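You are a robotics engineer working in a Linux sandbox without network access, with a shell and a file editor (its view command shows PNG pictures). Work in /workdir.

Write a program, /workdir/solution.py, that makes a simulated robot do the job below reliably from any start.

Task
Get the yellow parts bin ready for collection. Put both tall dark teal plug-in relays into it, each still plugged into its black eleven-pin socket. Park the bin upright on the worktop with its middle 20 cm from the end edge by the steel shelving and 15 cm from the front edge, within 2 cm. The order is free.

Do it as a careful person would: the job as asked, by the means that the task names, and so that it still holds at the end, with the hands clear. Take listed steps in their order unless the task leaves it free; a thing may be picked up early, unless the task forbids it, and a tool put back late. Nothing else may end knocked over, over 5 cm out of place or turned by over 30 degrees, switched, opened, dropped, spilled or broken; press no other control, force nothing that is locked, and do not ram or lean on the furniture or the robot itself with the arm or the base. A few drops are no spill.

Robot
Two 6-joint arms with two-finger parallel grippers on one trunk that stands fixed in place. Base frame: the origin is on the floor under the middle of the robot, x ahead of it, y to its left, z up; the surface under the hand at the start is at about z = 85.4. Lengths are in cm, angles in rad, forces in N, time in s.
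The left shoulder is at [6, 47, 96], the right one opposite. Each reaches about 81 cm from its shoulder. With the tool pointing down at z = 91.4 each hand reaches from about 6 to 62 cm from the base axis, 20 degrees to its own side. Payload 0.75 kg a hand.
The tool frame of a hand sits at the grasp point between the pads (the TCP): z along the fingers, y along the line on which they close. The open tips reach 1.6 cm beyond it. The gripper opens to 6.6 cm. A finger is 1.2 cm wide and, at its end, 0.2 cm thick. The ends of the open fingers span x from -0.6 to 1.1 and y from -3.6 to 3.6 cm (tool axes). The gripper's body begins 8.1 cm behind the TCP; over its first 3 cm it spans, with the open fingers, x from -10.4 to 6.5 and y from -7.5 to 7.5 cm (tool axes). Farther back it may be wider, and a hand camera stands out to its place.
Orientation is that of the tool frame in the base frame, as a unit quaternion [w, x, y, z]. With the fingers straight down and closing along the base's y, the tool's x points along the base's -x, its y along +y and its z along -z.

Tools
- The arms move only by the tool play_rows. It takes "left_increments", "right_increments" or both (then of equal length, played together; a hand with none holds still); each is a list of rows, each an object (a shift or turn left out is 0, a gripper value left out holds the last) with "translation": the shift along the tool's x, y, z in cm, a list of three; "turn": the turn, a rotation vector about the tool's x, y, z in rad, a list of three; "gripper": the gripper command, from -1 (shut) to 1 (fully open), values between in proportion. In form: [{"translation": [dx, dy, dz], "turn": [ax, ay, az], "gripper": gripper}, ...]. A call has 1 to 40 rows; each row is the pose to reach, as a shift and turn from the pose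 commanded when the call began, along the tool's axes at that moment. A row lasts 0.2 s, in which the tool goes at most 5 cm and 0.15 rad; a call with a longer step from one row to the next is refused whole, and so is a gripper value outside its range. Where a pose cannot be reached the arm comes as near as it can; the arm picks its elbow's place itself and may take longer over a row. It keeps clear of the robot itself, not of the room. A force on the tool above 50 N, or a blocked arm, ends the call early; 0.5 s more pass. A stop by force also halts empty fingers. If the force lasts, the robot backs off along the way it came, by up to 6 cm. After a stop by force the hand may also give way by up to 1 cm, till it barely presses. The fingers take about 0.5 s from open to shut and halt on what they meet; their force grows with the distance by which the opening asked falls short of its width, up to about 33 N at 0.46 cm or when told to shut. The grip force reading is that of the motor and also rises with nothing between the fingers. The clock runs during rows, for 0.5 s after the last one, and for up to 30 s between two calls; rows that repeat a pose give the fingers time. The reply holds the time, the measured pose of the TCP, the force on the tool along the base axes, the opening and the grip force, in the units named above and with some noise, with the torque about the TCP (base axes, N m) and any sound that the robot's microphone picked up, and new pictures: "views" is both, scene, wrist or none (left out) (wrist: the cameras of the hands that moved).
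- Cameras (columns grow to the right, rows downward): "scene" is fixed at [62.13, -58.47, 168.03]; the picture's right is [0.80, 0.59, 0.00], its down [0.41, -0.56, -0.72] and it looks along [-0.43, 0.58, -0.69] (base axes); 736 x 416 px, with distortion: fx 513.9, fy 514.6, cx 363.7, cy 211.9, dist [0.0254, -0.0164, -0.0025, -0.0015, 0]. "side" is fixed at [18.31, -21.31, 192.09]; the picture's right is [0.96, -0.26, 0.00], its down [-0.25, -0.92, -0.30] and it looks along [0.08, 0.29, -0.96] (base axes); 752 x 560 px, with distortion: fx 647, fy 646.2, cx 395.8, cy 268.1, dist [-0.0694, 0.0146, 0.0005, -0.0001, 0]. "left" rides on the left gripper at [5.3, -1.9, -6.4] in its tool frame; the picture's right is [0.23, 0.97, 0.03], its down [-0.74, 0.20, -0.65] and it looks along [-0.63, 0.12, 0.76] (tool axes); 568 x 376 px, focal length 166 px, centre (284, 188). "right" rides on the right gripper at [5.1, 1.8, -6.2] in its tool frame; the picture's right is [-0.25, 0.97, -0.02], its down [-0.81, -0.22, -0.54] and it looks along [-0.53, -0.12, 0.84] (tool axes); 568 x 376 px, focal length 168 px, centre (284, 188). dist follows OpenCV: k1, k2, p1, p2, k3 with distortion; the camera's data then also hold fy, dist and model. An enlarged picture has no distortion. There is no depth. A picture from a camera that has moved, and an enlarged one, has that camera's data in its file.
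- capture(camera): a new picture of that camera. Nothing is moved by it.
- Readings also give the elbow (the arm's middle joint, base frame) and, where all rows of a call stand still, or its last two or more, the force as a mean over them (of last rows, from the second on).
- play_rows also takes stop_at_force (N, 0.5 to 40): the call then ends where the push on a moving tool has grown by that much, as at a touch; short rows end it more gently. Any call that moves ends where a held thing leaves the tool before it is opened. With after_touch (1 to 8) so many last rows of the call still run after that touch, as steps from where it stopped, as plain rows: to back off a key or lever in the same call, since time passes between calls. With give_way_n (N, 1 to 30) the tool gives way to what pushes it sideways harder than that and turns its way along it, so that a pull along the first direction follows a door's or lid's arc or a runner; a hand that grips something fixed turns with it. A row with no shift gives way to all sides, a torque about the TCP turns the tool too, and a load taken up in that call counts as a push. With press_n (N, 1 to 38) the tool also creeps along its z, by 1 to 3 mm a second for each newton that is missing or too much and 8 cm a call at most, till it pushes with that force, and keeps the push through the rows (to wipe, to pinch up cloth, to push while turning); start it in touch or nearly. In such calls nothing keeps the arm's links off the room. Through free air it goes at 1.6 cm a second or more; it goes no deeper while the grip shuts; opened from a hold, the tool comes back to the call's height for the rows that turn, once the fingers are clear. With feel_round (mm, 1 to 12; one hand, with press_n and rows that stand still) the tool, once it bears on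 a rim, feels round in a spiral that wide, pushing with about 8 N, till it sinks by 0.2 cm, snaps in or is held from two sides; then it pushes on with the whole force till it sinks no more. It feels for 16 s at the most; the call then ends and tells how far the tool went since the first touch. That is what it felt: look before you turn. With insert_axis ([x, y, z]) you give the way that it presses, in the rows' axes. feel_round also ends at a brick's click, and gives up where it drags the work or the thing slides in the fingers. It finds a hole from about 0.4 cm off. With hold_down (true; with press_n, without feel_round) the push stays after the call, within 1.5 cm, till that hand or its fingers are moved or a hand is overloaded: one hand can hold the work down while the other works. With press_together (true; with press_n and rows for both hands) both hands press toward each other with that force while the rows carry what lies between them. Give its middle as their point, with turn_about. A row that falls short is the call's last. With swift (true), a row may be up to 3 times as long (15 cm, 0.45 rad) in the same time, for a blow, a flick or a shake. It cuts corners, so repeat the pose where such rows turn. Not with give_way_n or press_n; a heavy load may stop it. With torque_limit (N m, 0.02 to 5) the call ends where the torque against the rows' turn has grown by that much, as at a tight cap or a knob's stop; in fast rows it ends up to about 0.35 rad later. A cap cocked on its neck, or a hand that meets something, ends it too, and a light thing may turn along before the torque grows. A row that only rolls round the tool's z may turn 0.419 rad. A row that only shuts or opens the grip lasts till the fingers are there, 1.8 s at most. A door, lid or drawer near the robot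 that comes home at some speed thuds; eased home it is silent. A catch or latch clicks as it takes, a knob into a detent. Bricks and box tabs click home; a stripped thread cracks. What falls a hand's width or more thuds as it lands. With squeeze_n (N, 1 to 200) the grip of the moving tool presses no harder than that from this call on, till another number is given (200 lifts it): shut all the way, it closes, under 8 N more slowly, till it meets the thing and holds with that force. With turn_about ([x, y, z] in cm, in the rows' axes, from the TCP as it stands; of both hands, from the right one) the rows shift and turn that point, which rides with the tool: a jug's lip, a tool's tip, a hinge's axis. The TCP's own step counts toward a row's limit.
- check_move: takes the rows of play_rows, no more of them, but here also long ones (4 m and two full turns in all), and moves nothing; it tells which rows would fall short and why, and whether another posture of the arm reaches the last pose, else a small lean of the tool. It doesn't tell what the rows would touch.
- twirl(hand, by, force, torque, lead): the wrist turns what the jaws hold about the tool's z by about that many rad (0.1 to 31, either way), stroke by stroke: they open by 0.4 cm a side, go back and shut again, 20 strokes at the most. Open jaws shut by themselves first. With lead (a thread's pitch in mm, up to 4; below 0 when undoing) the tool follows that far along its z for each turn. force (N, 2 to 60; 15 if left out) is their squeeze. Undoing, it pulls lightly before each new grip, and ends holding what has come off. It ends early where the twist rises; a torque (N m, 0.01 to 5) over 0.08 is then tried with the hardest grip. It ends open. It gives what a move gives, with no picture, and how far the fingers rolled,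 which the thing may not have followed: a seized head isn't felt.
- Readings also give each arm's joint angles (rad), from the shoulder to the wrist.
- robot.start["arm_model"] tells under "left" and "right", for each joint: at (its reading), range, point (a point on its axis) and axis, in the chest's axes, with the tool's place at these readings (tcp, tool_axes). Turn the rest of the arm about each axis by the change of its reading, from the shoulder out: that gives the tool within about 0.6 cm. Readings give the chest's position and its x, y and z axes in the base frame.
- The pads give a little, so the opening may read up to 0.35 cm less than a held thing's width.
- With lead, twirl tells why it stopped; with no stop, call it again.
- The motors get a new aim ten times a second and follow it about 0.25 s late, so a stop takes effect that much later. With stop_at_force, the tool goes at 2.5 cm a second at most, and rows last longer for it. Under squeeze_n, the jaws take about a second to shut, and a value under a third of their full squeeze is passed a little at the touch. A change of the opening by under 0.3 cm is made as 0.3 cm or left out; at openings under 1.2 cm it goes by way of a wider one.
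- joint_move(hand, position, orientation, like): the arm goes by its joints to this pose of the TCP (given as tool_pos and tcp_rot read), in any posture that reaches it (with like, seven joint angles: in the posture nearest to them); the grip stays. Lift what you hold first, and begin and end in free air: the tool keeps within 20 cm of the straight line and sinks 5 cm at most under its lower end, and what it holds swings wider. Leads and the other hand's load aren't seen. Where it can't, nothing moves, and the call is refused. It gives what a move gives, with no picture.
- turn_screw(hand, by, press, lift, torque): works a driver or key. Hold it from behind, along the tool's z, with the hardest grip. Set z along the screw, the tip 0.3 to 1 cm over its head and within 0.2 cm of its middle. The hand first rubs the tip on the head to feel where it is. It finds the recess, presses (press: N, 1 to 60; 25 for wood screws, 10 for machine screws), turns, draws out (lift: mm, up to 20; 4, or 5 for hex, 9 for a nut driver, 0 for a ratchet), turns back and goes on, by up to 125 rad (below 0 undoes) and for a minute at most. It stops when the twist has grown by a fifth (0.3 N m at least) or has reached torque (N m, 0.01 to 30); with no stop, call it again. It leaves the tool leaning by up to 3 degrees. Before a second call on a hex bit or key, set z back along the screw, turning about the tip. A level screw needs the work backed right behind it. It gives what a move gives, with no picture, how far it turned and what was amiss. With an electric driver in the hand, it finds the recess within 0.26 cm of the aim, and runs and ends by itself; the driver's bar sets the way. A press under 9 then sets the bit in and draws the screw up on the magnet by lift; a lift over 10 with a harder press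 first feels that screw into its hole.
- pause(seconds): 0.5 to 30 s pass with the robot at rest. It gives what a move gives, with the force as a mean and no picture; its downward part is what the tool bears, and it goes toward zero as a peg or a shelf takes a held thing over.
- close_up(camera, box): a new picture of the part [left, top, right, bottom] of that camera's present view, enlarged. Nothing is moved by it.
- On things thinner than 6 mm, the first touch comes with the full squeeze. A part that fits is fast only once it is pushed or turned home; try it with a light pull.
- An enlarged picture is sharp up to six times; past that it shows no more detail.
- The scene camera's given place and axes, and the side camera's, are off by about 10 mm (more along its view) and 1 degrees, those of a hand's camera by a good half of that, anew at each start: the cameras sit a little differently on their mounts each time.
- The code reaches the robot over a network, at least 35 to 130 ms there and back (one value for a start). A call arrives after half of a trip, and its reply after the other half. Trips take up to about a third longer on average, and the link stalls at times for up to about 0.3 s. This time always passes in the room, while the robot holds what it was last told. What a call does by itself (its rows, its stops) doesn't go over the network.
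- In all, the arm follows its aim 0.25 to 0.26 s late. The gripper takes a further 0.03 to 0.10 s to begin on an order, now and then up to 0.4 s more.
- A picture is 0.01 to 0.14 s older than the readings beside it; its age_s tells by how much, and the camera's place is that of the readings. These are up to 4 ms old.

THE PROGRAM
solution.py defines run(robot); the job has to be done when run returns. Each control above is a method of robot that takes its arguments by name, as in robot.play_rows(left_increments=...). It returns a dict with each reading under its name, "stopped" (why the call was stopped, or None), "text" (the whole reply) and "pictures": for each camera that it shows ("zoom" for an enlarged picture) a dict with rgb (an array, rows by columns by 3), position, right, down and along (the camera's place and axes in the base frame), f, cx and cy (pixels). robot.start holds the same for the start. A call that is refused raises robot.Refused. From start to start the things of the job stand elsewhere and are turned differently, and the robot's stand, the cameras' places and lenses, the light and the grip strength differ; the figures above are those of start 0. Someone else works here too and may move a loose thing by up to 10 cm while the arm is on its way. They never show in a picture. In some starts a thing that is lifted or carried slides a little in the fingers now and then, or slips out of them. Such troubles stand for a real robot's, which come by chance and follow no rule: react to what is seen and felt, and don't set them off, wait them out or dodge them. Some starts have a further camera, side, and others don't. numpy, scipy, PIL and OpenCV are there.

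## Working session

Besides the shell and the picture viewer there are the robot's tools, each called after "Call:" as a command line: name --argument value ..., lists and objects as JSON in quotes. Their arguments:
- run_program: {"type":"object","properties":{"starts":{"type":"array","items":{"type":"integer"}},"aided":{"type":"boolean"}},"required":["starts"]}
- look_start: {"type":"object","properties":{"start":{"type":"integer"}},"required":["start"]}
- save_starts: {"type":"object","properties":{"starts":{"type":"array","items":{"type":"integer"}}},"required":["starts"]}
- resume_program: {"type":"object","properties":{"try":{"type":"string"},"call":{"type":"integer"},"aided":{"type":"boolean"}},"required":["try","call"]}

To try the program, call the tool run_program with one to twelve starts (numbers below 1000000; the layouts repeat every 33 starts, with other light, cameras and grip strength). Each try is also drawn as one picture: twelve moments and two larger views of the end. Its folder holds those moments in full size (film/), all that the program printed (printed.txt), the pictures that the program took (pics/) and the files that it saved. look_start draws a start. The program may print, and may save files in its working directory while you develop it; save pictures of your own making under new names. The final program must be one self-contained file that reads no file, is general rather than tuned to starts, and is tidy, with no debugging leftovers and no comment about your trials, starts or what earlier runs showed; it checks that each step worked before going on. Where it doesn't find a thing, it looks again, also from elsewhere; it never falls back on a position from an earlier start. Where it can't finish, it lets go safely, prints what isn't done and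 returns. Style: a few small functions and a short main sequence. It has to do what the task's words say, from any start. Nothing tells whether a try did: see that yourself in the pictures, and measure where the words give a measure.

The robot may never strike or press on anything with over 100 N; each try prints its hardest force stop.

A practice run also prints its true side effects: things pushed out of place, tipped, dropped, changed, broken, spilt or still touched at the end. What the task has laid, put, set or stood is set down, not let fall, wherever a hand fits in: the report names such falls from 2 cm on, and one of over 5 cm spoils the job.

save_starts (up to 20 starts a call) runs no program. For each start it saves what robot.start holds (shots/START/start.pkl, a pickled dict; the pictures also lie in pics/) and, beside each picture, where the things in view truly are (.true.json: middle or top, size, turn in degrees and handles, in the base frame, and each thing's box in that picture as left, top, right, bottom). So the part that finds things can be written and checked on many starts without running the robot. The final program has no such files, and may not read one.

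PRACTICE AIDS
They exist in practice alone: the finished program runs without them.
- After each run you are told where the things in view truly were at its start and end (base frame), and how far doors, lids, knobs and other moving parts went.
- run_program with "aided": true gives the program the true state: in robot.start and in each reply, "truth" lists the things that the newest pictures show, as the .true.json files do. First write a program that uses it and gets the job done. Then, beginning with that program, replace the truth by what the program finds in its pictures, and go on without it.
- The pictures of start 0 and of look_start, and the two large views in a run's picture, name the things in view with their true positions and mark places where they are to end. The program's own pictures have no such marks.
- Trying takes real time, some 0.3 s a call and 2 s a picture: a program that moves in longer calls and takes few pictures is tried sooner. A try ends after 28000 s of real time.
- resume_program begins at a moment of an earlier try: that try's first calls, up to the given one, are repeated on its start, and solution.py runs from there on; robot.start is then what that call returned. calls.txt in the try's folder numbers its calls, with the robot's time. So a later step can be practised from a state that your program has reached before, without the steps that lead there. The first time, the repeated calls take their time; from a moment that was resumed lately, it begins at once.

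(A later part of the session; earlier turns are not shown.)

```bash
cd /workdir && mkdir -p dev && cat > dev/summ.py <<'E'
import pickle, json, glob, numpy as np, sys
def truth(s):
    out=[]
    for f in sorted(glob.glob(f'shots/{s}/pics/*.true.json')):
        for t in json.load(open(f))['things']:
            t={k:v for k,v in t.items() if k!='box'}
            if t not in out: out.append(t)
    return out
if __name__=='__main__':
  for s in range(40):
    try: d=pickle.load(open(f'shots/{s}/start.pkl','rb'))
    except Exception as e: print(e); continue
    print('==',s,list(d['pictures']),'L',d['left_tool_pos'],'R',d['right_tool_pos'],'scene',d['pictures']['scene']['position'],d['pictures']['scene']['rgb'].shape,d['pictures']['scene']['f'], d['pictures']['left']['rgb'].shape, d['pictures']['left']['f'])
    for t in truth(s):
        if t['name'] in('parts bin','sorting worktop') or 'eleven' in t['name'] or 'plug' in t['name']:
            print('    ',t['name'],t.get('centre',t.get('top')),t['size'],t['yaw'],t.get('handles',''))
E
python3 dev/summ.py; python3 -c "
import pickle
d=pickle.load(open('shots/0/start.pkl','rb'))
for k,v in d.items():
    if k!='pictures': print(k,':',v)
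for k,v in d['pictures'].items(): print(k,{a:b for a,b in v.items() if a!='rgb'})
"
```

```text
== 0 ['scene', 'right', 'left', 'side'] L [25.78, 13.39, 118.65] R [29.99, -47.03, 115.78] scene [ 62.13 -58.47 168.03] (416, 736, 3) 513.9 (376, 568, 3) 166.4
     eleven-pin relay socket [32.4, -17.2, 86.6] [3.7, 6.2, 2.4] -87.0 
     parts bin [35.7, 9.4, 91.7] [15.0, 23.5, 12.5] -87.0 [[24.3, 8.7, 91.9]]
     eleven-pin relay socket [32.6, -21.4, 86.6] [3.7, 6.2, 2.4] -87.0 
     sorting worktop [55.4, -26.0, 85.4] [149.0, 58.0] -87.0 
== 1 ['scene', 'right', 'left', 'side'] L [25.48, 13.93, 115.76] R [27.8, -8.47, 115.73] scene [ 52.47  49.27 163.93] (416, 736, 3) 454.8 (376, 568, 3) 165.2
     eleven-pin relay socket [28.9, -16.9, 85.8] [3.7, 6.2, 2.4] -92.0 
     parts bin [35.7, 11.1, 90.9] [15.0, 23.5, 12.5] -92.0 [[24.3, 11.5, 91.1]]
     eleven-pin relay socket [28.7, -21.0, 85.8] [3.7, 6.2, 2.4] -92.0 
     sorting worktop [51.0, -27.7, 84.6] [149.0, 58.0] -92.0 
     teal plug-in relay [28.9, -16.9, 89.2] [3.5, 3.5, 7.0] -92.0 
     teal plug-in relay [28.7, -21.0, 89.2] [3.5, 3.5, 7.0] -92.0 
     eleven-pin relay [39.5, -18.7, 86.4] [3.5, 3.5, 6.4] -90.0 
== 2 ['scene', 'right', 'left', 'side'] L [27.44, 9.64, 116.99] R [27.39, -9.66, 117.1] scene [ 70.15  43.76 157.73] (416, 736, 3) 491.3 (376, 568, 3) 160.1
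     eleven-pin relay socket [35.1, -24.3, 87.1] [3.7, 6.2, 2.4] -96.0 
     parts bin [39.6, 9.4, 92.2] [15.0, 23.5, 12.5] -96.0 [[28.2, 10.5, 92.4]]
     eleven-pin relay socket [34.6, -28.4, 87.1] [3.7, 6.2, 2.4] -96.0 
     sorting worktop [56.4, -36.5, 85.9] [149.0, 58.0] -96.0 
     teal plug-in relay [35.1, -24.3, 90.5] [3.5, 3.5, 7.0] -96.0 
     teal plug-in relay [34.6, -28.4, 90.5] [3.5, 3.5, 7.0] -96.0 
     eleven-pin relay [45.5, -26.8, 87.7] [3.5, 3.5, 6.4] -94.0 
== 3 ['scene', 'right', 'left', 'side'] L [26.57, 11.7, 115.67] R [30.0, -47.02, 115.72] scene [ 33.15  59.83 154.  ] (416, 736, 3) 465.6 (376, 568, 3) 195.4
     eleven-pin relay socket [31.5, -18.7, 85.8] [3.7, 6.2, 2.4] -95.0 
     parts bin [43.8, 10.9, 90.8] [15.0, 23.5, 12.5] -95.0 [[32.4, 11.9, 91.0]]
     eleven-pin relay socket [31.1, -22.8, 85.8] [3.7, 6.2, 2.4] -95.0 
     sorting worktop [53.0, -30.5, 84.6] [149.0, 58.0] -95.0 
== 4 ['scene', 'right', 'left', 'side'] L [29.3, 41.08, 116.65] R [26.6, -11.67, 117.03] scene [ 36.29 -94.2  172.29] (416, 736, 3) 561.4 (376, 568, 3) 195.1
     eleven-pin relay socket [30.3, -20.4, 87.1] [3.7, 6.2, 2.4] -89.0 
     parts bin [52.7, 0.1, 92.2] [15.0, 23.5, 12.5] -89.0 [[41.3, -0.2, 92.4]]
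     eleven-pin relay socket [30.3, -24.5, 87.1] [3.7, 6.2, 2.4] -89.0 
     sorting worktop [52.9, -29.8, 85.9] [149.0, 58.0] -89.0 
     teal plug-in relay [30.3, -20.4, 90.5] [3.5, 3.5, 7.0] -89.0 
     teal plug-in relay [30.3, -24.5, 90.5] [3.5, 3.5, 7.0] -89.0 
     eleven-pin relay [40.9, -21.6, 87.6] [3.5, 3.5, 6.4] -87.0 
== 5 ['scene', 'right', 'left', 'side'] L [27.45, 9.55, 116.17] R [30.1, -18.75, 116.25] scene [ 66.84  53.72 162.84] (416, 736, 3) 531.5 (376, 568, 3) 175.1
     eleven-pin relay socket [33.2, -20.0, 86.3] [3.7, 6.2, 2.4] -94.0 
     parts bin [55.4, -0.6, 91.4] [15.0, 23.5, 12.5] -94.0 [[43.9, 0.2, 91.6]]
     eleven-pin relay socket [32.8, -24.1, 86.3] [3.7, 6.2, 2.4] -94.0 
     sorting worktop [54.9, -31.5, 85.1] [149.0, 58.0] -94.0 
     teal plug-in relay [33.2, -20.0, 89.7] [3.5, 3.5, 7.0] -94.0 
     teal plug-in relay [32.8, -24.1, 89.7] [3.5, 3.5, 7.0] -94.0 
== 6 ['scene', 'right', 'left', 'side'] L [26.6, 11.66, 115.15] R [26.79, -11.18, 115.15] scene [ 28.25  63.03 148.38] (416, 736, 3) 541.3 (376, 568, 3) 180.9
     eleven-pin relay socket [33.4, -23.8, 85.3] [3.7, 6.2, 2.4] -95.0 
     parts bin [42.2, 8.2, 90.3] [15.0, 23.5, 12.5] -95.0 [[30.8, 9.1, 90.5]]
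     eleven-pin relay socket [32.9, -27.9, 85.3] [3.7, 6.2, 2.4] -95.0 
     sorting worktop [54.9, -35.6, 84.1] [149.0, 58.0] -95.0 
     teal plug-in relay [33.4, -23.8, 88.6] [3.5, 3.5, 7.0] -95.0 
     teal plug-in relay [32.9, -27.9, 88.6] [3.5, 3.5, 7.0] -95.0 
     eleven-pin relay [43.8, -26.1, 85.8] [3.5, 3.5, 6.4] -93.0 
== 7 ['scene', 'right', 'left', 'side'] L [26.53, 11.7, 116.7] R [26.23, -12.4, 116.64] scene [ 27.76 -60.11 160.38] (416, 736, 3) 443.5 (376, 568, 3) 190.9
     eleven-pin relay socket [31.4, -22.4, 86.7] [3.7, 6.2, 2.4] -87.0 
     parts bin [40.2, 7.2, 91.8] [15.0, 23.5, 12.5] -86.0 [[28.8, 6.5, 92.0]]
     eleven-pin relay socket [31.6, -26.5, 86.7] [3.7, 6.2, 2.4] -87.0 
     sorting worktop [54.4, -30.9, 85.5] [149.0, 58.0] -86.0 
     teal plug-in relay [31.4, -22.4, 90.1] [3.5, 3.5, 7.0] -87.0 
     teal plug-in relay [31.6, -26.5, 90.1] [3.5, 3.5, 7.0] -87.0 
     eleven-pin relay [42.1, -23.2, 87.3] [3.5, 3.5, 6.4] -84.0 
== 8 ['scene', 'right', 'left', 'side'] L [30.06, 47.02, 116.65] R [29.53, -19.6, 116.88] scene [ 38.74  74.11 166.73] (416, 736, 3) 572.7 (376, 568, 3) 178.0
     eleven-pin relay socket [29.4, -28.6, 86.9] [3.7, 6.2, 2.4] -92.0 
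     parts bin [42.1, 0.5, 92.0] [15.0, 23.5, 12.5] -92.0 [[30.7, 0.9, 92.2]]
     eleven-pin relay socket [29.1, -32.7, 86.9] [3.7, 6.2, 2.4] -92.0 
     sorting worktop [51.4, -39.4, 85.7] [149.0, 58.0] -92.0 
     teal plug-in relay [29.4, -28.6, 90.3] [3.5, 3.5, 7.0] -92.0 
     teal plug-in relay [29.1, -32.7, 90.3] [3.5, 3.5, 7.0] -92.0 
     eleven-pin relay [39.9, -30.4, 87.4] [3.5, 3.5, 6.4] -90.0 
== 9 ['scene', 'right', 'left', 'side'] L [29.22, 20.11, 115.93] R [27.03, -10.57, 115.82] scene [ 62.83 -61.43 196.11] (416, 736, 3) 572.7 (376, 568, 3) 193.8
     eleven-pin relay socket [37.6, -17.4, 85.9] [3.7, 6.2, 2.4] -84.0 
     parts bin [45.8, 13.8, 91.0] [15.0, 23.5, 12.5] -84.0 [[34.4, 12.5, 91.2]]
     eleven-pin relay socket [37.9, -21.5, 85.9] [3.7, 6.2, 2.4] -84.0 
     sorting worktop [61.0, -24.9, 84.7] [149.0, 58.0] -84.0 
     teal plug-in relay [37.6, -17.4, 89.3] [3.5, 3.5, 7.0] -84.0 
     teal plug-in relay [37.9, -21.5, 89.3] [3.5, 3.5, 7.0] -84.0 
     eleven-pin relay [48.3, -17.7, 86.5] [3.5, 3.5, 6.4] -82.0 
== 10 ['scene', 'right', 'left', 'side'] L [26.47, 11.99, 115.63] R [27.87, -8.17, 115.59] scene [ 34.75 -54.4  161.27] (416, 736, 3) 443.4 (376, 568, 3) 181.6
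     eleven-pin relay socket [31.8, -17.6, 85.7] [3.7, 6.2, 2.4] -92.0 
     parts bin [40.9, 12.2, 90.7] [15.0, 23.5, 12.5] -92.0 [[29.4, 12.6, 91.0]]
     eleven-pin relay socket [31.6, -21.7, 85.7] [3.7, 6.2, 2.4] -92.0 
     sorting worktop [53.9, -28.3, 84.5] [149.0, 58.0] -92.0 
     teal plug-in relay [31.8, -17.6, 89.1] [3.5, 3.5, 7.0] -92.0 
     teal plug-in relay [31.6, -21.7, 89.1] [3.5, 3.5, 7.0] -92.0 
== 11 ['scene', 'right', 'left', 'side'] L [30.02, 47.04, 116.15] R [27.19, -10.24, 116.29] scene [ 32.73  60.78 177.92] (416, 736, 3) 590.1 (376, 568, 3) 176.8
     eleven-pin relay socket [31.1, -18.3, 86.4] [3.7, 6.2, 2.4] -94.0 
     parts bin [42.1, 1.0, 91.4] [15.0, 23.5, 12.5] -93.0 [[30.7, 1.7, 91.7]]
     eleven-pin relay socket [30.7, -22.5, 86.4] [3.7, 6.2, 2.4] -94.0 
     sorting worktop [52.9, -29.6, 85.2] [149.0, 58.0] -93.0 
     teal plug-in relay [31.1, -18.3, 89.7] [3.5, 3.5, 7.0] -94.0 
     teal plug-in relay [30.7, -22.5, 89.7] [3.5, 3.5, 7.0] -94.0 
     eleven-pin relay [41.6, -20.4, 86.9] [3.5, 3.5, 6.4] -91.0 
== 12 ['scene', 'right', 'left', 'side'] L [29.3, 41.15, 116.67] R [26.06, -12.95, 116.64] scene [ 21.89 -66.21 151.09] (416, 736, 3) 422.4 (376, 568, 3) 189.2
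     eleven-pin relay socket [32.2, -23.1, 86.7] [3.7, 6.2, 2.4] -87.0 
     parts bin [48.3, 0.1, 91.8] [15.0, 23.5, 12.5] -87.0 [[36.9, -0.5, 92.0]]
     eleven-pin relay socket [32.4, -27.3, 86.7] [3.7, 6.2, 2.4] -87.0 
     sorting worktop [55.2, -31.8, 85.5] [149.0, 58.0] -87.0 
     teal plug-in relay [32.2, -23.1, 90.1] [3.5, 3.5, 7.0] -87.0 
     teal plug-in relay [32.4, -27.3, 90.1] [3.5, 3.5, 7.0] -87.0 
     eleven-pin relay [42.9, -24.0, 87.3] [3.5, 3.5, 6.4] -85.0 
== 13 ['scene', 'right', 'left', 'side'] L [29.3, 41.15, 115.75] R [30.5, -18.03, 115.59] scene [ 69.32 -61.37 148.99] (416, 736, 3) 527.1 (376, 568, 3) 162.5
     eleven-pin relay socket [32.3, -24.9, 85.6] [3.7, 6.2, 2.4] -87.0 
     parts bin [53.9, -3.6, 90.7] [15.0, 23.5, 12.5] -86.0 [[42.5, -4.3, 90.9]]
     eleven-pin relay socket [32.4, -29.1, 85.6] [3.7, 6.2, 2.4] -87.0 
     sorting worktop [55.2, -33.5, 84.4] [149.0, 58.0] -86.0 
     teal plug-in relay [32.3, -24.9, 89.0] [3.5, 3.5, 7.0] -87.0 
     teal plug-in relay [32.4, -29.1, 89.0] [3.5, 3.5, 7.0] -87.0 
== 14 ['scene', 'right', 'left', 'side'] L [25.65, 13.56, 115.44] R [27.71, -8.74, 115.29] scene [ 60.54  39.05 170.94] (416, 736, 3) 491.0 (376, 568, 3) 190.5
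     eleven-pin relay socket [37.1, -19.0, 85.4] [3.7, 6.2, 2.4] -85.0 
     parts bin [42.5, 9.7, 90.5] [15.0, 23.5, 12.5] -85.0 [[31.1, 8.7, 90.7]]
     eleven-pin relay socket [37.4, -23.2, 85.4] [3.7, 6.2, 2.4] -85.0 
     sorting worktop [60.3, -27.1, 84.2] [149.0, 58.0] -85.0 
     teal plug-in relay [37.1, -19.0, 88.8] [3.5, 3.5, 7.0] -85.0 
     teal plug-in relay [37.4, -23.2, 88.8] [3.5, 3.5, 7.0] -85.0 
     eleven-pin relay [47.8, -19.6, 85.9] [3.5, 3.5, 6.4] -83.0 
== 15 ['scene', 'right', 'left', 'side'] L [27.5, 9.42, 115.34] R [26.8, -11.29, 115.39] scene [ 31.36  65.43 149.49] (416, 736, 3) 572.7 (376, 568, 3) 189.9
     eleven-pin relay socket [34.9, -23.6, 85.5] [3.7, 6.2, 2.4] -86.0 
     parts bin [40.9, 9.1, 90.5] [15.0, 23.5, 12.5] -85.0 [[29.5, 8.2, 90.8]]
     eleven-pin relay socket [35.1, -27.8, 85.5] [3.7, 6.2, 2.4] -86.0 
     sorting worktop [58.0, -31.8, 84.3] [149.0, 58.0] -85.0 
     teal plug-in relay [34.9, -23.6, 88.8] [3.5, 3.5, 7.0] -86.0 
     teal plug-in relay [35.1, -27.8, 88.8] [3.5, 3.5, 7.0] -86.0 
     eleven-pin relay [45.6, -24.3, 86.0] [3.5, 3.5, 6.4] -83.0 
== 16 ['scene', 'right', 'left', 'side'] L [26.4, 12.15, 115.67] R [25.61, -13.6, 115.55] scene [ 67.47  49.47 152.13] (416, 736, 3) 531.0 (376, 568, 3) 156.8
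     eleven-pin relay socket [29.2, -23.0, 85.7] [3.7, 6.2, 2.4] -93.0 
     parts bin [39.8, 6.2, 90.7] [15.0, 23.5, 12.5] -92.0 [[28.4, 6.7, 91.0]]
     eleven-pin relay socket [28.9, -27.2, 85.7] [3.7, 6.2, 2.4] -93.0 
     sorting worktop [51.2, -34.0, 84.5] [149.0, 58.0] -92.0 
     teal plug-in relay [29.2, -23.0, 89.0] [3.5, 3.5, 7.0] -93.0 
     teal plug-in relay [28.9, -27.2, 89.0] [3.5, 3.5, 7.0] -93.0 
     eleven-pin relay [39.7, -24.9, 86.2] [3.5, 3.5, 6.4] -90.0 
== 17 ['scene', 'right', 'left', 'side'] L [27.07, 10.45, 115.92] R [27.68, -8.91, 115.91] scene [ 36.28 -85.08 184.42] (416, 736, 3) 572.7 (376, 568, 3) 181.3
     eleven-pin relay socket [31.8, -21.8, 86.1] [3.7, 6.2, 2.4] -87.0 
     parts bin [31.3, 8.0, 91.1] [15.0, 23.5, 12.5] -87.0 [[19.8, 7.4, 91.3]]
     eleven-pin relay socket [31.9, -26.0, 86.1] [3.7, 6.2, 2.4] -87.0 
     sorting worktop [54.7, -30.6, 84.9] [149.0, 58.0] -87.0 
     teal plug-in relay [31.8, -21.8, 89.4] [3.5, 3.5, 7.0] -87.0 
     teal plug-in relay [31.9, -26.0, 89.4] [3.5, 3.5, 7.0] -87.0 
     eleven-pin relay [42.5, -22.7, 86.6] [3.5, 3.5, 6.4] -85.0 
== 18 ['scene', 'right', 'left', 'side'] L [29.26, 41.03, 116.69] R [25.21, -14.4, 117.09] scene [   6.37 -117.06  210.72] (416, 736, 3) 584.2 (376, 568, 3) 184.3
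     eleven-pin relay socket [28.3, -25.4, 87.2] [3.7, 6.2, 2.4] -91.0 
     parts bin [45.6, -4.7, 92.2] [15.0, 23.5, 12.5] -90.0 [[34.2, -4.7, 92.4]]
     eleven-pin relay socket [28.2, -29.6, 87.2] [3.7, 6.2, 2.4] -91.0 
     sorting worktop [50.7, -35.5, 86.0] [149.0, 58.0] -90.0 
     teal plug-in relay [28.3, -25.4, 90.5] [3.5, 3.5, 7.0] -91.0 
     teal plug-in relay [28.2, -29.6, 90.5] [3.5, 3.5, 7.0] -91.0 
     eleven-pin relay [38.9, -26.9, 87.7] [3.5, 3.5, 6.4] -88.0 
== 19 ['scene', 'right', 'left', 'side'] L [30.96, 17.39, 116.37] R [27.46, -9.48, 116.32] scene [ 27.86  96.97 174.05] (416, 736, 3) 567.0 (376, 568, 3) 178.5
     eleven-pin relay socket [38.7, -15.2, 86.4] [3.7, 6.2, 2.4] -85.0 
     parts bin [41.1, 11.6, 91.5] [15.0, 23.5, 12.5] -85.0 [[29.7, 10.5, 91.7]]
     eleven-pin relay socket [39.0, -19.4, 86.4] [3.7, 6.2, 2.4] -85.0 
     sorting worktop [61.9, -23.1, 85.2] [149.0, 58.0] -85.0 
     teal plug-in relay [38.7, -15.2, 89.8] [3.5, 3.5, 7.0] -85.0 
     teal plug-in relay [39.0, -19.4, 89.8] [3.5, 3.5, 7.0] -85.0 
== 20 ['scene', 'right', 'left', 'side'] L [30.54, 18.02, 115.76] R [30.05, -46.99, 115.75] scene [-23.84  37.86 155.4 ] (416, 736, 3) 590.1 (376, 568, 3) 190.2
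     eleven-pin relay socket [32.1, -17.7, 85.8] [3.7, 6.2, 2.4] -87.0 
     parts bin [35.1, 18.4, 90.9] [15.0, 23.5, 12.5] -86.0 [[23.6, 17.6, 91.1]]
     eleven-pin relay socket [32.3, -21.8, 85.8] [3.7, 6.2, 2.4] -87.0 
     sorting worktop [55.1, -26.2, 84.6] [149.0, 58.0] -86.0 
== 21 ['scene', 'right', 'left', 'side'] L [26.66, 11.49, 116.45] R [26.5, -11.81, 116.5] scene [ 60.86  38.73 172.64] (416, 736, 3) 481.7 (376, 568, 3) 156.9
     eleven-pin relay socket [39.4, -21.2, 86.5] [3.7, 6.2, 2.4] -89.0 
     parts bin [47.7, 5.4, 91.6] [15.0, 23.5, 12.5] -89.0 [[36.3, 5.1, 91.8]]
     eleven-pin relay socket [39.4, -25.3, 86.5] [3.7, 6.2, 2.4] -89.0 
     sorting worktop [62.0, -30.7, 85.3] [149.0, 58.0] -89.0 
     teal plug-in relay [39.4, -21.2, 89.9] [3.5, 3.5, 7.0] -89.0 
     teal plug-in relay [39.4, -25.3, 89.9] [3.5, 3.5, 7.0] -89.0 
     eleven-pin relay [50.0, -22.4, 87.1] [3.5, 3.5, 6.4] -87.0 
== 22 ['scene', 'right', 'left', 'side'] L [27.85, 8.46, 116.11] R [25.76, -13.44, 116.14] scene [ 72.12 -32.   170.8 ] (416, 736, 3) 515.3 (376, 568, 3) 180.9
     eleven-pin relay socket [36.7, -21.9, 86.3] [3.7, 6.2, 2.4] -94.0 
     parts bin [49.3, 0.0, 91.3] [15.0, 23.5, 12.5] -94.0 [[37.9, 0.7, 91.5]]
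     eleven-pin relay socket [36.4, -26.0, 86.3] [3.7, 6.2, 2.4] -94.0 
     sorting worktop [58.4, -33.3, 85.1] [149.0, 58.0] -94.0 
     teal plug-in relay [36.7, -21.9, 89.6] [3.5, 3.5, 7.0] -94.0 
     teal plug-in relay [36.4, -26.0, 89.6] [3.5, 3.5, 7.0] -94.0 
== 23 ['scene', 'right', 'left', 'side'] L [30.29, 18.39, 116.75] R [30.01, -46.98, 115.79] scene [-20.11  38.39 156.62] (416, 736, 3) 572.7 (376, 568, 3) 180.5
     eleven-pin relay socket [32.4, -17.8, 86.8] [3.7, 6.2, 2.4] -93.0 
     parts bin [42.0, 15.7, 91.9] [15.0, 23.5, 12.5] -93.0 [[30.5, 16.2, 92.1]]
     eleven-pin relay socket [32.2, -21.9, 86.8] [3.7, 6.2, 2.4] -93.0 
     sorting worktop [54.4, -28.8, 85.6] [149.0, 58.0] -93.0 
== 24 ['scene', 'right', 'left', 'side'] L [26.22, 12.53, 115.46] R [27.9, -7.96, 115.45] scene [ 57.49  46.55 161.38] (416, 736, 3) 462.6 (376, 568, 3) 191.6
     eleven-pin relay socket [30.6, -21.7, 85.6] [3.7, 6.2, 2.4] -91.0 
     parts bin [40.3, 14.4, 90.6] [15.0, 23.5, 12.5] -91.0 [[28.8, 14.5, 90.9]]
     eleven-pin relay socket [30.5, -25.8, 85.6] [3.7, 6.2, 2.4] -91.0 
     sorting worktop [52.9, -31.9, 84.4] [149.0, 58.0] -91.0 
     teal plug-in relay [30.6, -21.7, 88.9] [3.5, 3.5, 7.0] -91.0 
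     teal plug-in relay [30.5, -25.8, 88.9] [3.5, 3.5, 7.0] -91.0 
== 25 ['scene', 'right', 'left', 'side'] L [27.35, 9.9, 116.83] R [26.38, -12.04, 116.77] scene [  33.64 -121.02  202.76] (416, 736, 3) 584.2 (376, 568, 3) 190.4
     eleven-pin relay socket [33.0, -19.3, 86.9] [3.7, 6.2, 2.4] -95.0 
     parts bin [46.2, 7.5, 91.9] [15.0, 23.5, 12.5] -94.0 [[34.8, 8.3, 92.2]]
     eleven-pin relay socket [32.6, -23.4, 86.9] [3.7, 6.2, 2.4] -95.0 
     sorting worktop [54.6, -30.9, 85.7] [149.0, 58.0] -94.0 
     teal plug-in relay [33.0, -19.3, 90.3] [3.5, 3.5, 7.0] -95.0 
     teal plug-in relay [32.6, -23.4, 90.3] [3.5, 3.5, 7.0] -95.0 
== 26 ['scene', 'right', 'left', 'side'] L [26.47, 12.01, 116.8] R [30.07, -47.0, 115.76] scene [ -7.9  -52.06 170.91] (416, 736, 3) 536.5 (376, 568, 3) 164.4
     eleven-pin relay socket [31.0, -16.5, 86.8] [3.7, 6.2, 2.4] -94.0 
     parts bin [43.6, 11.4, 91.9] [15.0, 23.5, 12.5] -94.0 [[32.1, 12.2, 92.1]]
     eleven-pin relay socket [30.7, -20.6, 86.8] [3.7, 6.2, 2.4] -94.0 
     sorting worktop [52.7, -28.0, 85.6] [149.0, 58.0] -94.0 
== 27 ['scene', 'right', 'left', 'side'] L [26.67, 11.54, 117.01] R [27.15, -10.33, 117.01] scene [ 53.17  50.05 162.41] (416, 736, 3) 455.6 (376, 568, 3) 182.3
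     eleven-pin relay socket [36.1, -24.1, 87.1] [3.7, 6.2, 2.4] -96.0 
     parts bin [48.2, 6.8, 92.2] [15.0, 23.5, 12.5] -96.0 [[36.8, 7.9, 92.4]]
     eleven-pin relay socket [35.6, -28.2, 87.1] [3.7, 6.2, 2.4] -96.0 
     sorting worktop [57.4, -36.3, 85.9] [149.0, 58.0] -96.0 
     teal plug-in relay [36.1, -24.1, 90.5] [3.5, 3.5, 7.0] -96.0 
     teal plug-in relay [35.6, -28.2, 90.5] [3.5, 3.5, 7.0] -96.0 
== 28 ['scene', 'right', 'left', 'side'] L [27.94, 21.88, 117.83] R [30.05, -47.0, 115.75] scene [-26.23  37.64 153.39] (416, 736, 3) 578.4 (376, 568, 3) 159.0
     eleven-pin relay socket [34.9, -13.7, 85.6] [3.7, 6.2, 2.4] -95.0 
     parts bin [43.3, 18.9, 90.6] [15.0, 23.5, 12.5] -95.0 [[31.8, 19.8, 90.9]]
     eleven-pin relay socket [34.5, -17.8, 85.6] [3.7, 6.2, 2.4] -95.0 
     sorting worktop [56.5, -25.4, 84.4] [149.0, 58.0] -95.0 
== 29 ['scene', 'right', 'left', 'side'] L [27.4, 9.64, 116.93] R [27.32, -9.78, 116.95] scene [ 52.93  43.83 172.03] (416, 736, 3) 451.0 (376, 568, 3) 175.5
     eleven-pin relay socket [32.3, -17.9, 87.1] [3.7, 6.2, 2.4] -93.0 
     parts bin [44.4, 6.9, 92.1] [15.0, 23.5, 12.5] -93.0 [[33.0, 7.5, 92.4]]
     eleven-pin relay socket [32.0, -22.0, 87.1] [3.7, 6.2, 2.4] -93.0 
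     sorting worktop [54.2, -29.0, 85.9] [149.0, 58.0] -93.0 
     teal plug-in relay [32.3, -17.9, 90.5] [3.5, 3.5, 7.0] -93.0 
     teal plug-in relay [32.0, -22.0, 90.5] [3.5, 3.5, 7.0] -93.0 
== 30 ['scene', 'right', 'left', 'side'] L [26.77, 11.26, 116.33] R [25.31, -14.23, 116.37] scene [ 61.86  40.74 165.16] (416, 736, 3) 495.1 (376, 568, 3) 156.5
     eleven-pin relay socket [28.6, -22.5, 86.4] [3.7, 6.2, 2.4] -93.0 
     parts bin [41.3, 6.5, 91.5] [15.0, 23.5, 12.5] -92.0 [[29.8, 7.0, 91.7]]
     eleven-pin relay socket [28.3, -26.6, 86.4] [3.7, 6.2, 2.4] -93.0 
     sorting worktop [50.5, -33.4, 85.2] [149.0, 58.0] -92.0 
     teal plug-in relay [28.6, -22.5, 89.8] [3.5, 3.5, 7.0] -93.0 
     teal plug-in relay [28.3, -26.6, 89.8] [3.5, 3.5, 7.0] -93.0 
     eleven-pin relay [39.1, -24.4, 86.9] [3.5, 3.5, 6.4] -91.0 
== 31 ['scene', 'right', 'left', 'side'] L [28.59, 55.23, 116.82] R [30.69, -17.76, 116.88] scene [-40.86 -33.76 153.57] (416, 736, 3) 560.9 (376, 568, 3) 171.7
     eleven-pin relay socket [31.9, -27.7, 86.9] [3.7, 6.2, 2.4] -86.0 
     parts bin [39.0, 3.2, 92.0] [15.0, 23.5, 12.5] -86.0 [[27.6, 2.3, 92.2]]
     eleven-pin relay socket [32.2, -31.9, 86.9] [3.7, 6.2, 2.4] -86.0 
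     sorting worktop [55.0, -36.0, 85.7] [149.0, 58.0] -86.0 
     teal plug-in relay [31.9, -27.7, 90.3] [3.5, 3.5, 7.0] -86.0 
     teal plug-in relay [32.2, -31.9, 90.3] [3.5, 3.5, 7.0] -86.0 
== 32 ['scene', 'right', 'left', 'side'] L [25.81, 13.27, 115.75] R [27.48, -9.47, 115.67] scene [ 47.25 -45.82 167.06] (416, 736, 3) 458.3 (376, 568, 3) 192.3
     eleven-pin relay socket [32.5, -18.7, 85.8] [3.7, 6.2, 2.4] -85.0 
     parts bin [38.2, 5.1, 90.9] [15.0, 23.5, 12.5] -85.0 [[26.8, 4.1, 91.1]]
     eleven-pin relay socket [32.8, -22.9, 85.8] [3.7, 6.2, 2.4] -85.0 
     sorting worktop [55.7, -26.8, 84.6] [149.0, 58.0] -85.0 
     teal plug-in relay [32.5, -18.7, 89.2] [3.5, 3.5, 7.0] -85.0 
     teal plug-in relay [32.8, -22.9, 89.2] [3.5, 3.5, 7.0] -85.0 
     eleven-pin relay [43.2, -19.3, 86.3] [3.5, 3.5, 6.4] -83.0 
== 33 ['scene', 'right', 'left', 'side'] L [30.17, 18.61, 116.52] R [27.37, -9.63, 116.54] scene [ 43.86  49.52 169.76] (416, 736, 3) 471.2 (376, 568, 3) 186.3
     eleven-pin relay socket [32.4, -17.2, 86.6] [3.7, 6.2, 2.4] -87.0 
     parts bin [35.7, 9.4, 91.7] [15.0, 23.5, 12.5] -87.0 [[24.3, 8.7, 91.9]]
     eleven-pin relay socket [32.6, -21.4, 86.6] [3.7, 6.2, 2.4] -87.0 
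     sorting worktop [55.4, -26.0, 85.4] [149.0, 58.0] -87.0 
     teal plug-in relay [32.4, -17.2, 90.0] [3.5, 3.5, 7.0] -87.0 
     teal plug-in relay [32.6, -21.4, 90.0] [3.5, 3.5, 7.0] -87.0 
== 34 ['scene', 'right', 'left', 'side'] L [25.57, 13.81, 115.75] R [30.03, -46.98, 115.8] scene [ 12.17 -57.11 177.04] (416, 736, 3) 413.7 (376, 568, 3) 176.3
     eleven-pin relay socket [28.9, -16.9, 85.8] [3.7, 6.2, 2.4] -92.0 
     parts bin [35.7, 11.1, 90.9] [15.0, 23.5, 12.5] -92.0 [[24.3, 11.5, 91.1]]
     eleven-pin relay socket [28.7, -21.0, 85.8] [3.7, 6.2, 2.4] -92.0 
     sorting worktop [51.0, -27.7, 84.6] [149.0, 58.0] -92.0 
== 35 ['scene', 'right', 'left', 'side'] L [30.06, 47.05, 116.7] R [27.84, -8.75, 117.07] scene [ 42.89  96.54 194.46] (416, 736, 3) 561.4 (376, 568, 3) 181.0
     eleven-pin relay socket [35.1, -24.3, 87.1] [3.7, 6.2, 2.4] -96.0 
     parts bin [39.6, 9.4, 92.2] [15.0, 23.5, 12.5] -96.0 [[28.2, 10.5, 92.4]]
     eleven-pin relay socket [34.6, -28.4, 87.1] [3.7, 6.2, 2.4] -96.0 
     sorting worktop [56.4, -36.5, 85.9] [149.0, 58.0] -96.0 
     teal plug-in relay [35.1, -24.3, 90.5] [3.5, 3.5, 7.0] -96.0 
     teal plug-in relay [34.6, -28.4, 90.5] [3.5, 3.5, 7.0] -96.0 
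     eleven-pin relay [45.5, -26.8, 87.7] [3.5, 3.5, 6.4] -94.0 
== 36 ['scene', 'right', 'left', 'side'] L [30.21, 18.52, 115.7] R [26.49, -11.9, 117.71] scene [ 38.33 -46.77 170.18] (416, 736, 3) 470.1 (376, 568, 3) 168.2
     eleven-pin relay socket [31.5, -18.6, 85.8] [3.7, 6.2, 2.4] -95.0 
     parts bin [43.8, 10.9, 90.8] [15.0, 23.5, 12.5] -95.0 [[32.4, 11.9, 91.0]]
     eleven-pin relay socket [31.1, -22.8, 85.8] [3.7, 6.2, 2.4] -95.0 
     sorting worktop [53.0, -30.5, 84.6] [149.0, 58.0] -95.0 
     teal plug-in relay [31.5, -18.6, 89.1] [3.5, 3.5, 7.0] -95.0 
     teal plug-in relay [31.1, -22.8, 89.1] [3.5, 3.5, 7.0] -95.0 
     eleven-pin relay [42.0, -21.0, 86.3] [3.5, 3.5, 6.4] -93.0 
== 37 ['scene', 'right', 'left', 'side'] L [26.79, 11.18, 117.03] R [26.27, -12.43, 117.07] scene [ 60.49  53.38 166.48] (416, 736, 3) 535.0 (376, 568, 3) 158.9
     eleven-pin relay socket [30.3, -20.4, 87.1] [3.7, 6.2, 2.4] -89.0 
     parts bin [52.7, 0.1, 92.2] [15.0, 23.5, 12.5] -89.0 [[41.3, -0.2, 92.4]]
     eleven-pin relay socket [30.3, -24.5, 87.1] [3.7, 6.2, 2.4] -89.0 
     sorting worktop [52.9, -29.8, 85.9] [149.0, 58.0] -89.0 
     teal plug-in relay [30.3, -20.4, 90.5] [3.5, 3.5, 7.0] -89.0 
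     teal plug-in relay [30.3, -24.5, 90.5] [3.5, 3.5, 7.0] -89.0 
     eleven-pin relay [40.9, -21.6, 87.6] [3.5, 3.5, 6.4] -87.0 
== 38 ['scene', 'right', 'left', 'side'] L [27.64, 8.93, 116.18] R [26.06, -12.71, 116.18] scene [ 29.56 -91.55 178.78] (416, 736, 3) 584.2 (376, 568, 3) 167.5
     eleven-pin relay socket [33.2, -20.0, 86.3] [3.7, 6.2, 2.4] -94.0 
     parts bin [55.4, -0.6, 91.4] [15.0, 23.5, 12.5] -94.0 [[43.9, 0.2, 91.6]]
     eleven-pin relay socket [32.8, -24.1, 86.3] [3.7, 6.2, 2.4] -94.0 
     sorting worktop [54.9, -31.5, 85.1] [149.0, 58.0] -94.0 
     teal plug-in relay [33.2, -20.0, 89.7] [3.5, 3.5, 7.0] -94.0 
     teal plug-in relay [32.8, -24.1, 89.7] [3.5, 3.5, 7.0] -94.0 
== 39 ['scene', 'right', 'left', 'side'] L [26.59, 11.6, 115.14] R [26.8, -11.19, 115.16] scene [ 53.48  41.16 167.61] (416, 736, 3) 458.0 (376, 568, 3) 167.0
     eleven-pin relay socket [33.4, -23.8, 85.3] [3.7, 6.2, 2.4] -95.0 
     parts bin [42.2, 8.2, 90.3] [15.0, 23.5, 12.5] -95.0 [[30.8, 9.1, 90.5]]
     eleven-pin relay socket [32.9, -27.9, 85.3] [3.7, 6.2, 2.4] -95.0 
     sorting worktop [54.9, -35.6, 84.1] [149.0, 58.0] -95.0 
     teal plug-in relay [33.4, -23.8, 88.6] [3.5, 3.5, 7.0] -95.0 
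     teal plug-in relay [32.9, -27.9, 88.6] [3.5, 3.5, 7.0] -95.0 
     eleven-pin relay [43.8, -26.1, 85.8] [3.5, 3.5, 6.4] -93.0 
stopped : None
text : time_s: 0.0
left_tool_pos: [25.78, 13.39, 118.65]
left_tcp_rot: [-0.004, 0.001, 1.0, 0.005]
left_contact_force: [0.2, 0.2, 0.4]
left_torque: [-0.03, -0.01, -0.02]
left_finger_gap: 6.6
left_grip_force: 0.1
left_joint angles: [1.038, 0.255, 0.0, 0.789, 0.002, 2.112, 1.037]
left_elbow: [12.8, 35.5, 123.5]
right_tool_pos: [29.99, -47.03, 115.78]
right_tcp_rot: [-0.004, 0.002, 1.0, 0.0]
right_contact_force: [0.3, 0.2, 0.6]
right_torque: [0.02, 0.01, 0.03]
right_finger_gap: 6.6
right_grip_force: 0.1
right_joint angles: [-0.002, -0.337, 0.0, 1.587, 0.0, 1.901, 0.0]
right_elbow: [1.71, -47.0, 126.29]
chest position: [-0.02, 0.01, 95.99]
chest axes: [[1.0, 0.0, 0.0], [0.0, 1.0, 0.0], [0.0, 0.0, 1.0]]
time_s : 0.0
left_tool_pos : [25.78, 13.39, 118.65]
left_tcp_rot : [-0.004, 0.001, 1.0, 0.005]
left_contact_force : [0.2, 0.2, 0.4]
left_torque : [-0.03, -0.01, -0.02]
left_finger_gap : 6.6
left_grip_force : 0.1
left_joint angles : [1.038, 0.255, 0.0, 0.789, 0.002, 2.112, 1.037]
left_elbow : [12.8, 35.5, 123.5]
right_tool_pos : [29.99, -47.03, 115.78]
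right_tcp_rot : [-0.004, 0.002, 1.0, 0.0]
right_contact_force : [0.3, 0.2, 0.6]
right_torque : [0.02, 0.01, 0.03]
right_finger_gap : 6.6
right_grip_force : 0.1
right_joint angles : [-0.002, -0.337, 0.0, 1.587, 0.0, 1.901, 0.0]
right_elbow : [1.71, -47.0, 126.29]
chest position : [-0.02, 0.01, 95.99]
chest axes : [[1.0, 0.0, 0.0], [0.0, 1.0, 0.0], [0.0, 0.0, 1.0]]
arm_model : {'left': {'at': [1.0383, 0.25499, 0.00017, 0.78854, 0.00244, 2.11098, 1.03725], 'range': [[-3.05433, 3.05433], [-1.81514, 1.22173], [0.0, 0.0], [0.03491, 3.10669], [-3.05433, 3.05433], [-1.8326, 2.19911], [-3.05433, 3.05433]], 'point': [[6.0, 47.0, -4.81], [6.0, 47.0, 0.0], [6.0, 47.0, 0.0], [12.77, 35.52, 27.53], [21.54, 20.63, 37.59], [25.93, 13.18, 42.63], [25.84, 13.29, 32.15]], 'axis': [[0.0, 0.0, -1.0], [0.8616, 0.5076, 0.0], [0.0, 0.0, 0.0], [0.8616, 0.5076, 0.0], [-0.4387, 0.7445, -0.5032], [0.8622, 0.5066, -0.0021], [0.0083, -0.0101, 0.9999]], 'slides': [False, False, False, False, False, False, False], 'tcp': [25.77, 13.38, 22.65], 'tool_axes': [[-1.0, 0.0015, 0.0075], [0.0016, 0.9999, 0.0101], [-0.0075, 0.0101, -0.9999]]}, 'right': {'at': [-0.00175, -0.3365, 0.0, 1.5865, 0.0, 1.90049, 0.00017], 'range': [[-3.05433, 3.05433], [-1.81514, 1.22173], [0.0, 0.0], [0.03491, 3.10669], [-3.05433, 3.05433], [-1.8326, 2.19911], [-3.05433, 3.05433]], 'point': [[6.0, -47.0, -4.8], [6.0, -47.0, 0.0], [6.0, -47.0, 0.0], [1.72, -46.99, 30.28], [20.7, -47.03, 36.59], [30.18, -47.04, 39.74], [30.09, -47.04, 29.27]], 'axis': [[0.0, 0.0, 1.0], [0.0018, 1.0, 0.0], [0.0, 0.0, 0.0], [0.0018, 1.0, 0.0], [0.949, -0.0017, 0.3153], [0.0018, 1.0, 0.0], [-0.0089, 0.0, -1.0]], 'slides': [False, False, False, False, False, False, False], 'tcp': [30.01, -47.04, 19.77], 'tool_axes': [[-1.0, 0.0029, 0.0081], [0.0029, 1.0,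 -0.0001], [-0.0081, 0.0, -1.0]]}}
scene {'position': array([ 62.13, -58.47, 168.03]), 'right': array([0.8045, 0.5939, 0.    ]), 'down': array([ 0.4113, -0.5571, -0.7215]), 'along': array([-0.4285,  0.5804, -0.6925]), 'f': 513.9, 'cx': 363.7, 'cy': 211.9, 'fy': 514.6, 'dist': array([ 0.0254, -0.0164, -0.0025, -0.0015,  0.    ]), 'model': 'radial', 'age_s': 0.03}
right {'position': array([ 25.07, -45.12, 121.86]), 'right': array([0.2566, 0.9664, 0.0147]), 'down': array([ 0.8149, -0.2245,  0.5343]), 'along': array([ 0.5196, -0.1251, -0.8452]), 'f': 168.4, 'cx': 284.0, 'cy': 188.0, 'age_s': 0.043}
left {'position': array([ 20.52,  11.37, 125.02]), 'right': array([-0.2313,  0.9726, -0.0225]), 'down': array([0.7411, 0.1912, 0.6436]), 'along': array([ 0.6302,  0.1321, -0.7651]), 'f': 166.4, 'cx': 284.0, 'cy': 188.0, 'age_s': 0.03}
side {'position': array([ 18.31, -21.31, 192.09]), 'right': array([ 0.9644, -0.2643,  0.    ]), 'down': array([-0.2525, -0.9213, -0.2956]), 'along': array([ 0.0781,  0.2851, -0.9553]), 'f': 647.0, 'cx': 395.8, 'cy': 268.1, 'fy': 646.2, 'dist': array([-0.0694,  0.0146,  0.0005, -0.0001,  0.    ]), 'model': 'radial', 'age_s': 0.044}
```

```bash
cd /workdir && cat > dev/mont.py <<'E'
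import sys, pickle, cv2, numpy as np
def mont(ims, cols, path, scale=1.0):
    h=max(i.shape[0] for i in ims); w=max(i.shape[1] for i in ims)
    rows=(len(ims)+cols-1)//cols
    M=np.zeros((rows*h,cols*w,3),np.uint8)
    for k,i in enumerate(ims):
        if i.ndim==2: i=np.dstack([i]*3)
        M[k//cols*h:k//cols*h+i.shape[0],k%cols*w:k%cols*w+i.shape[1]]=i
    if scale!=1: M=cv2.resize(M,None,fx=scale,fy=scale,interpolation=cv2.INTER_AREA if scale<1 else cv2.INTER_CUBIC)
    cv2.imwrite(path,M[:,:,::-1])
def label(i,t):
    i=np.ascontiguousarray(i).copy(); cv2.putText(i,str(t),(5,22),0,0.8,(255,0,0),2); return i
if __name__=='__main__':
    cam=sys.argv[1]; ss=eval(sys.argv[2])
    ims=[label(pickle.load(open(f'shots/{s}/start.pkl','rb'))['pictures'][cam]['rgb'],s) for s in ss]
    mont(ims,int(sys.argv[3]),sys.argv[4],float(sys.argv[5]))
E
python3 dev/mont.py scene "range(12)" 3 dev/a.png 0.85; python3 dev/mont.py side "range(12)" 4 dev/b.png 0.65;  python3 dev/mont.py right "range(12)" 3 dev/c.png 1
```

```text
(no output)
```

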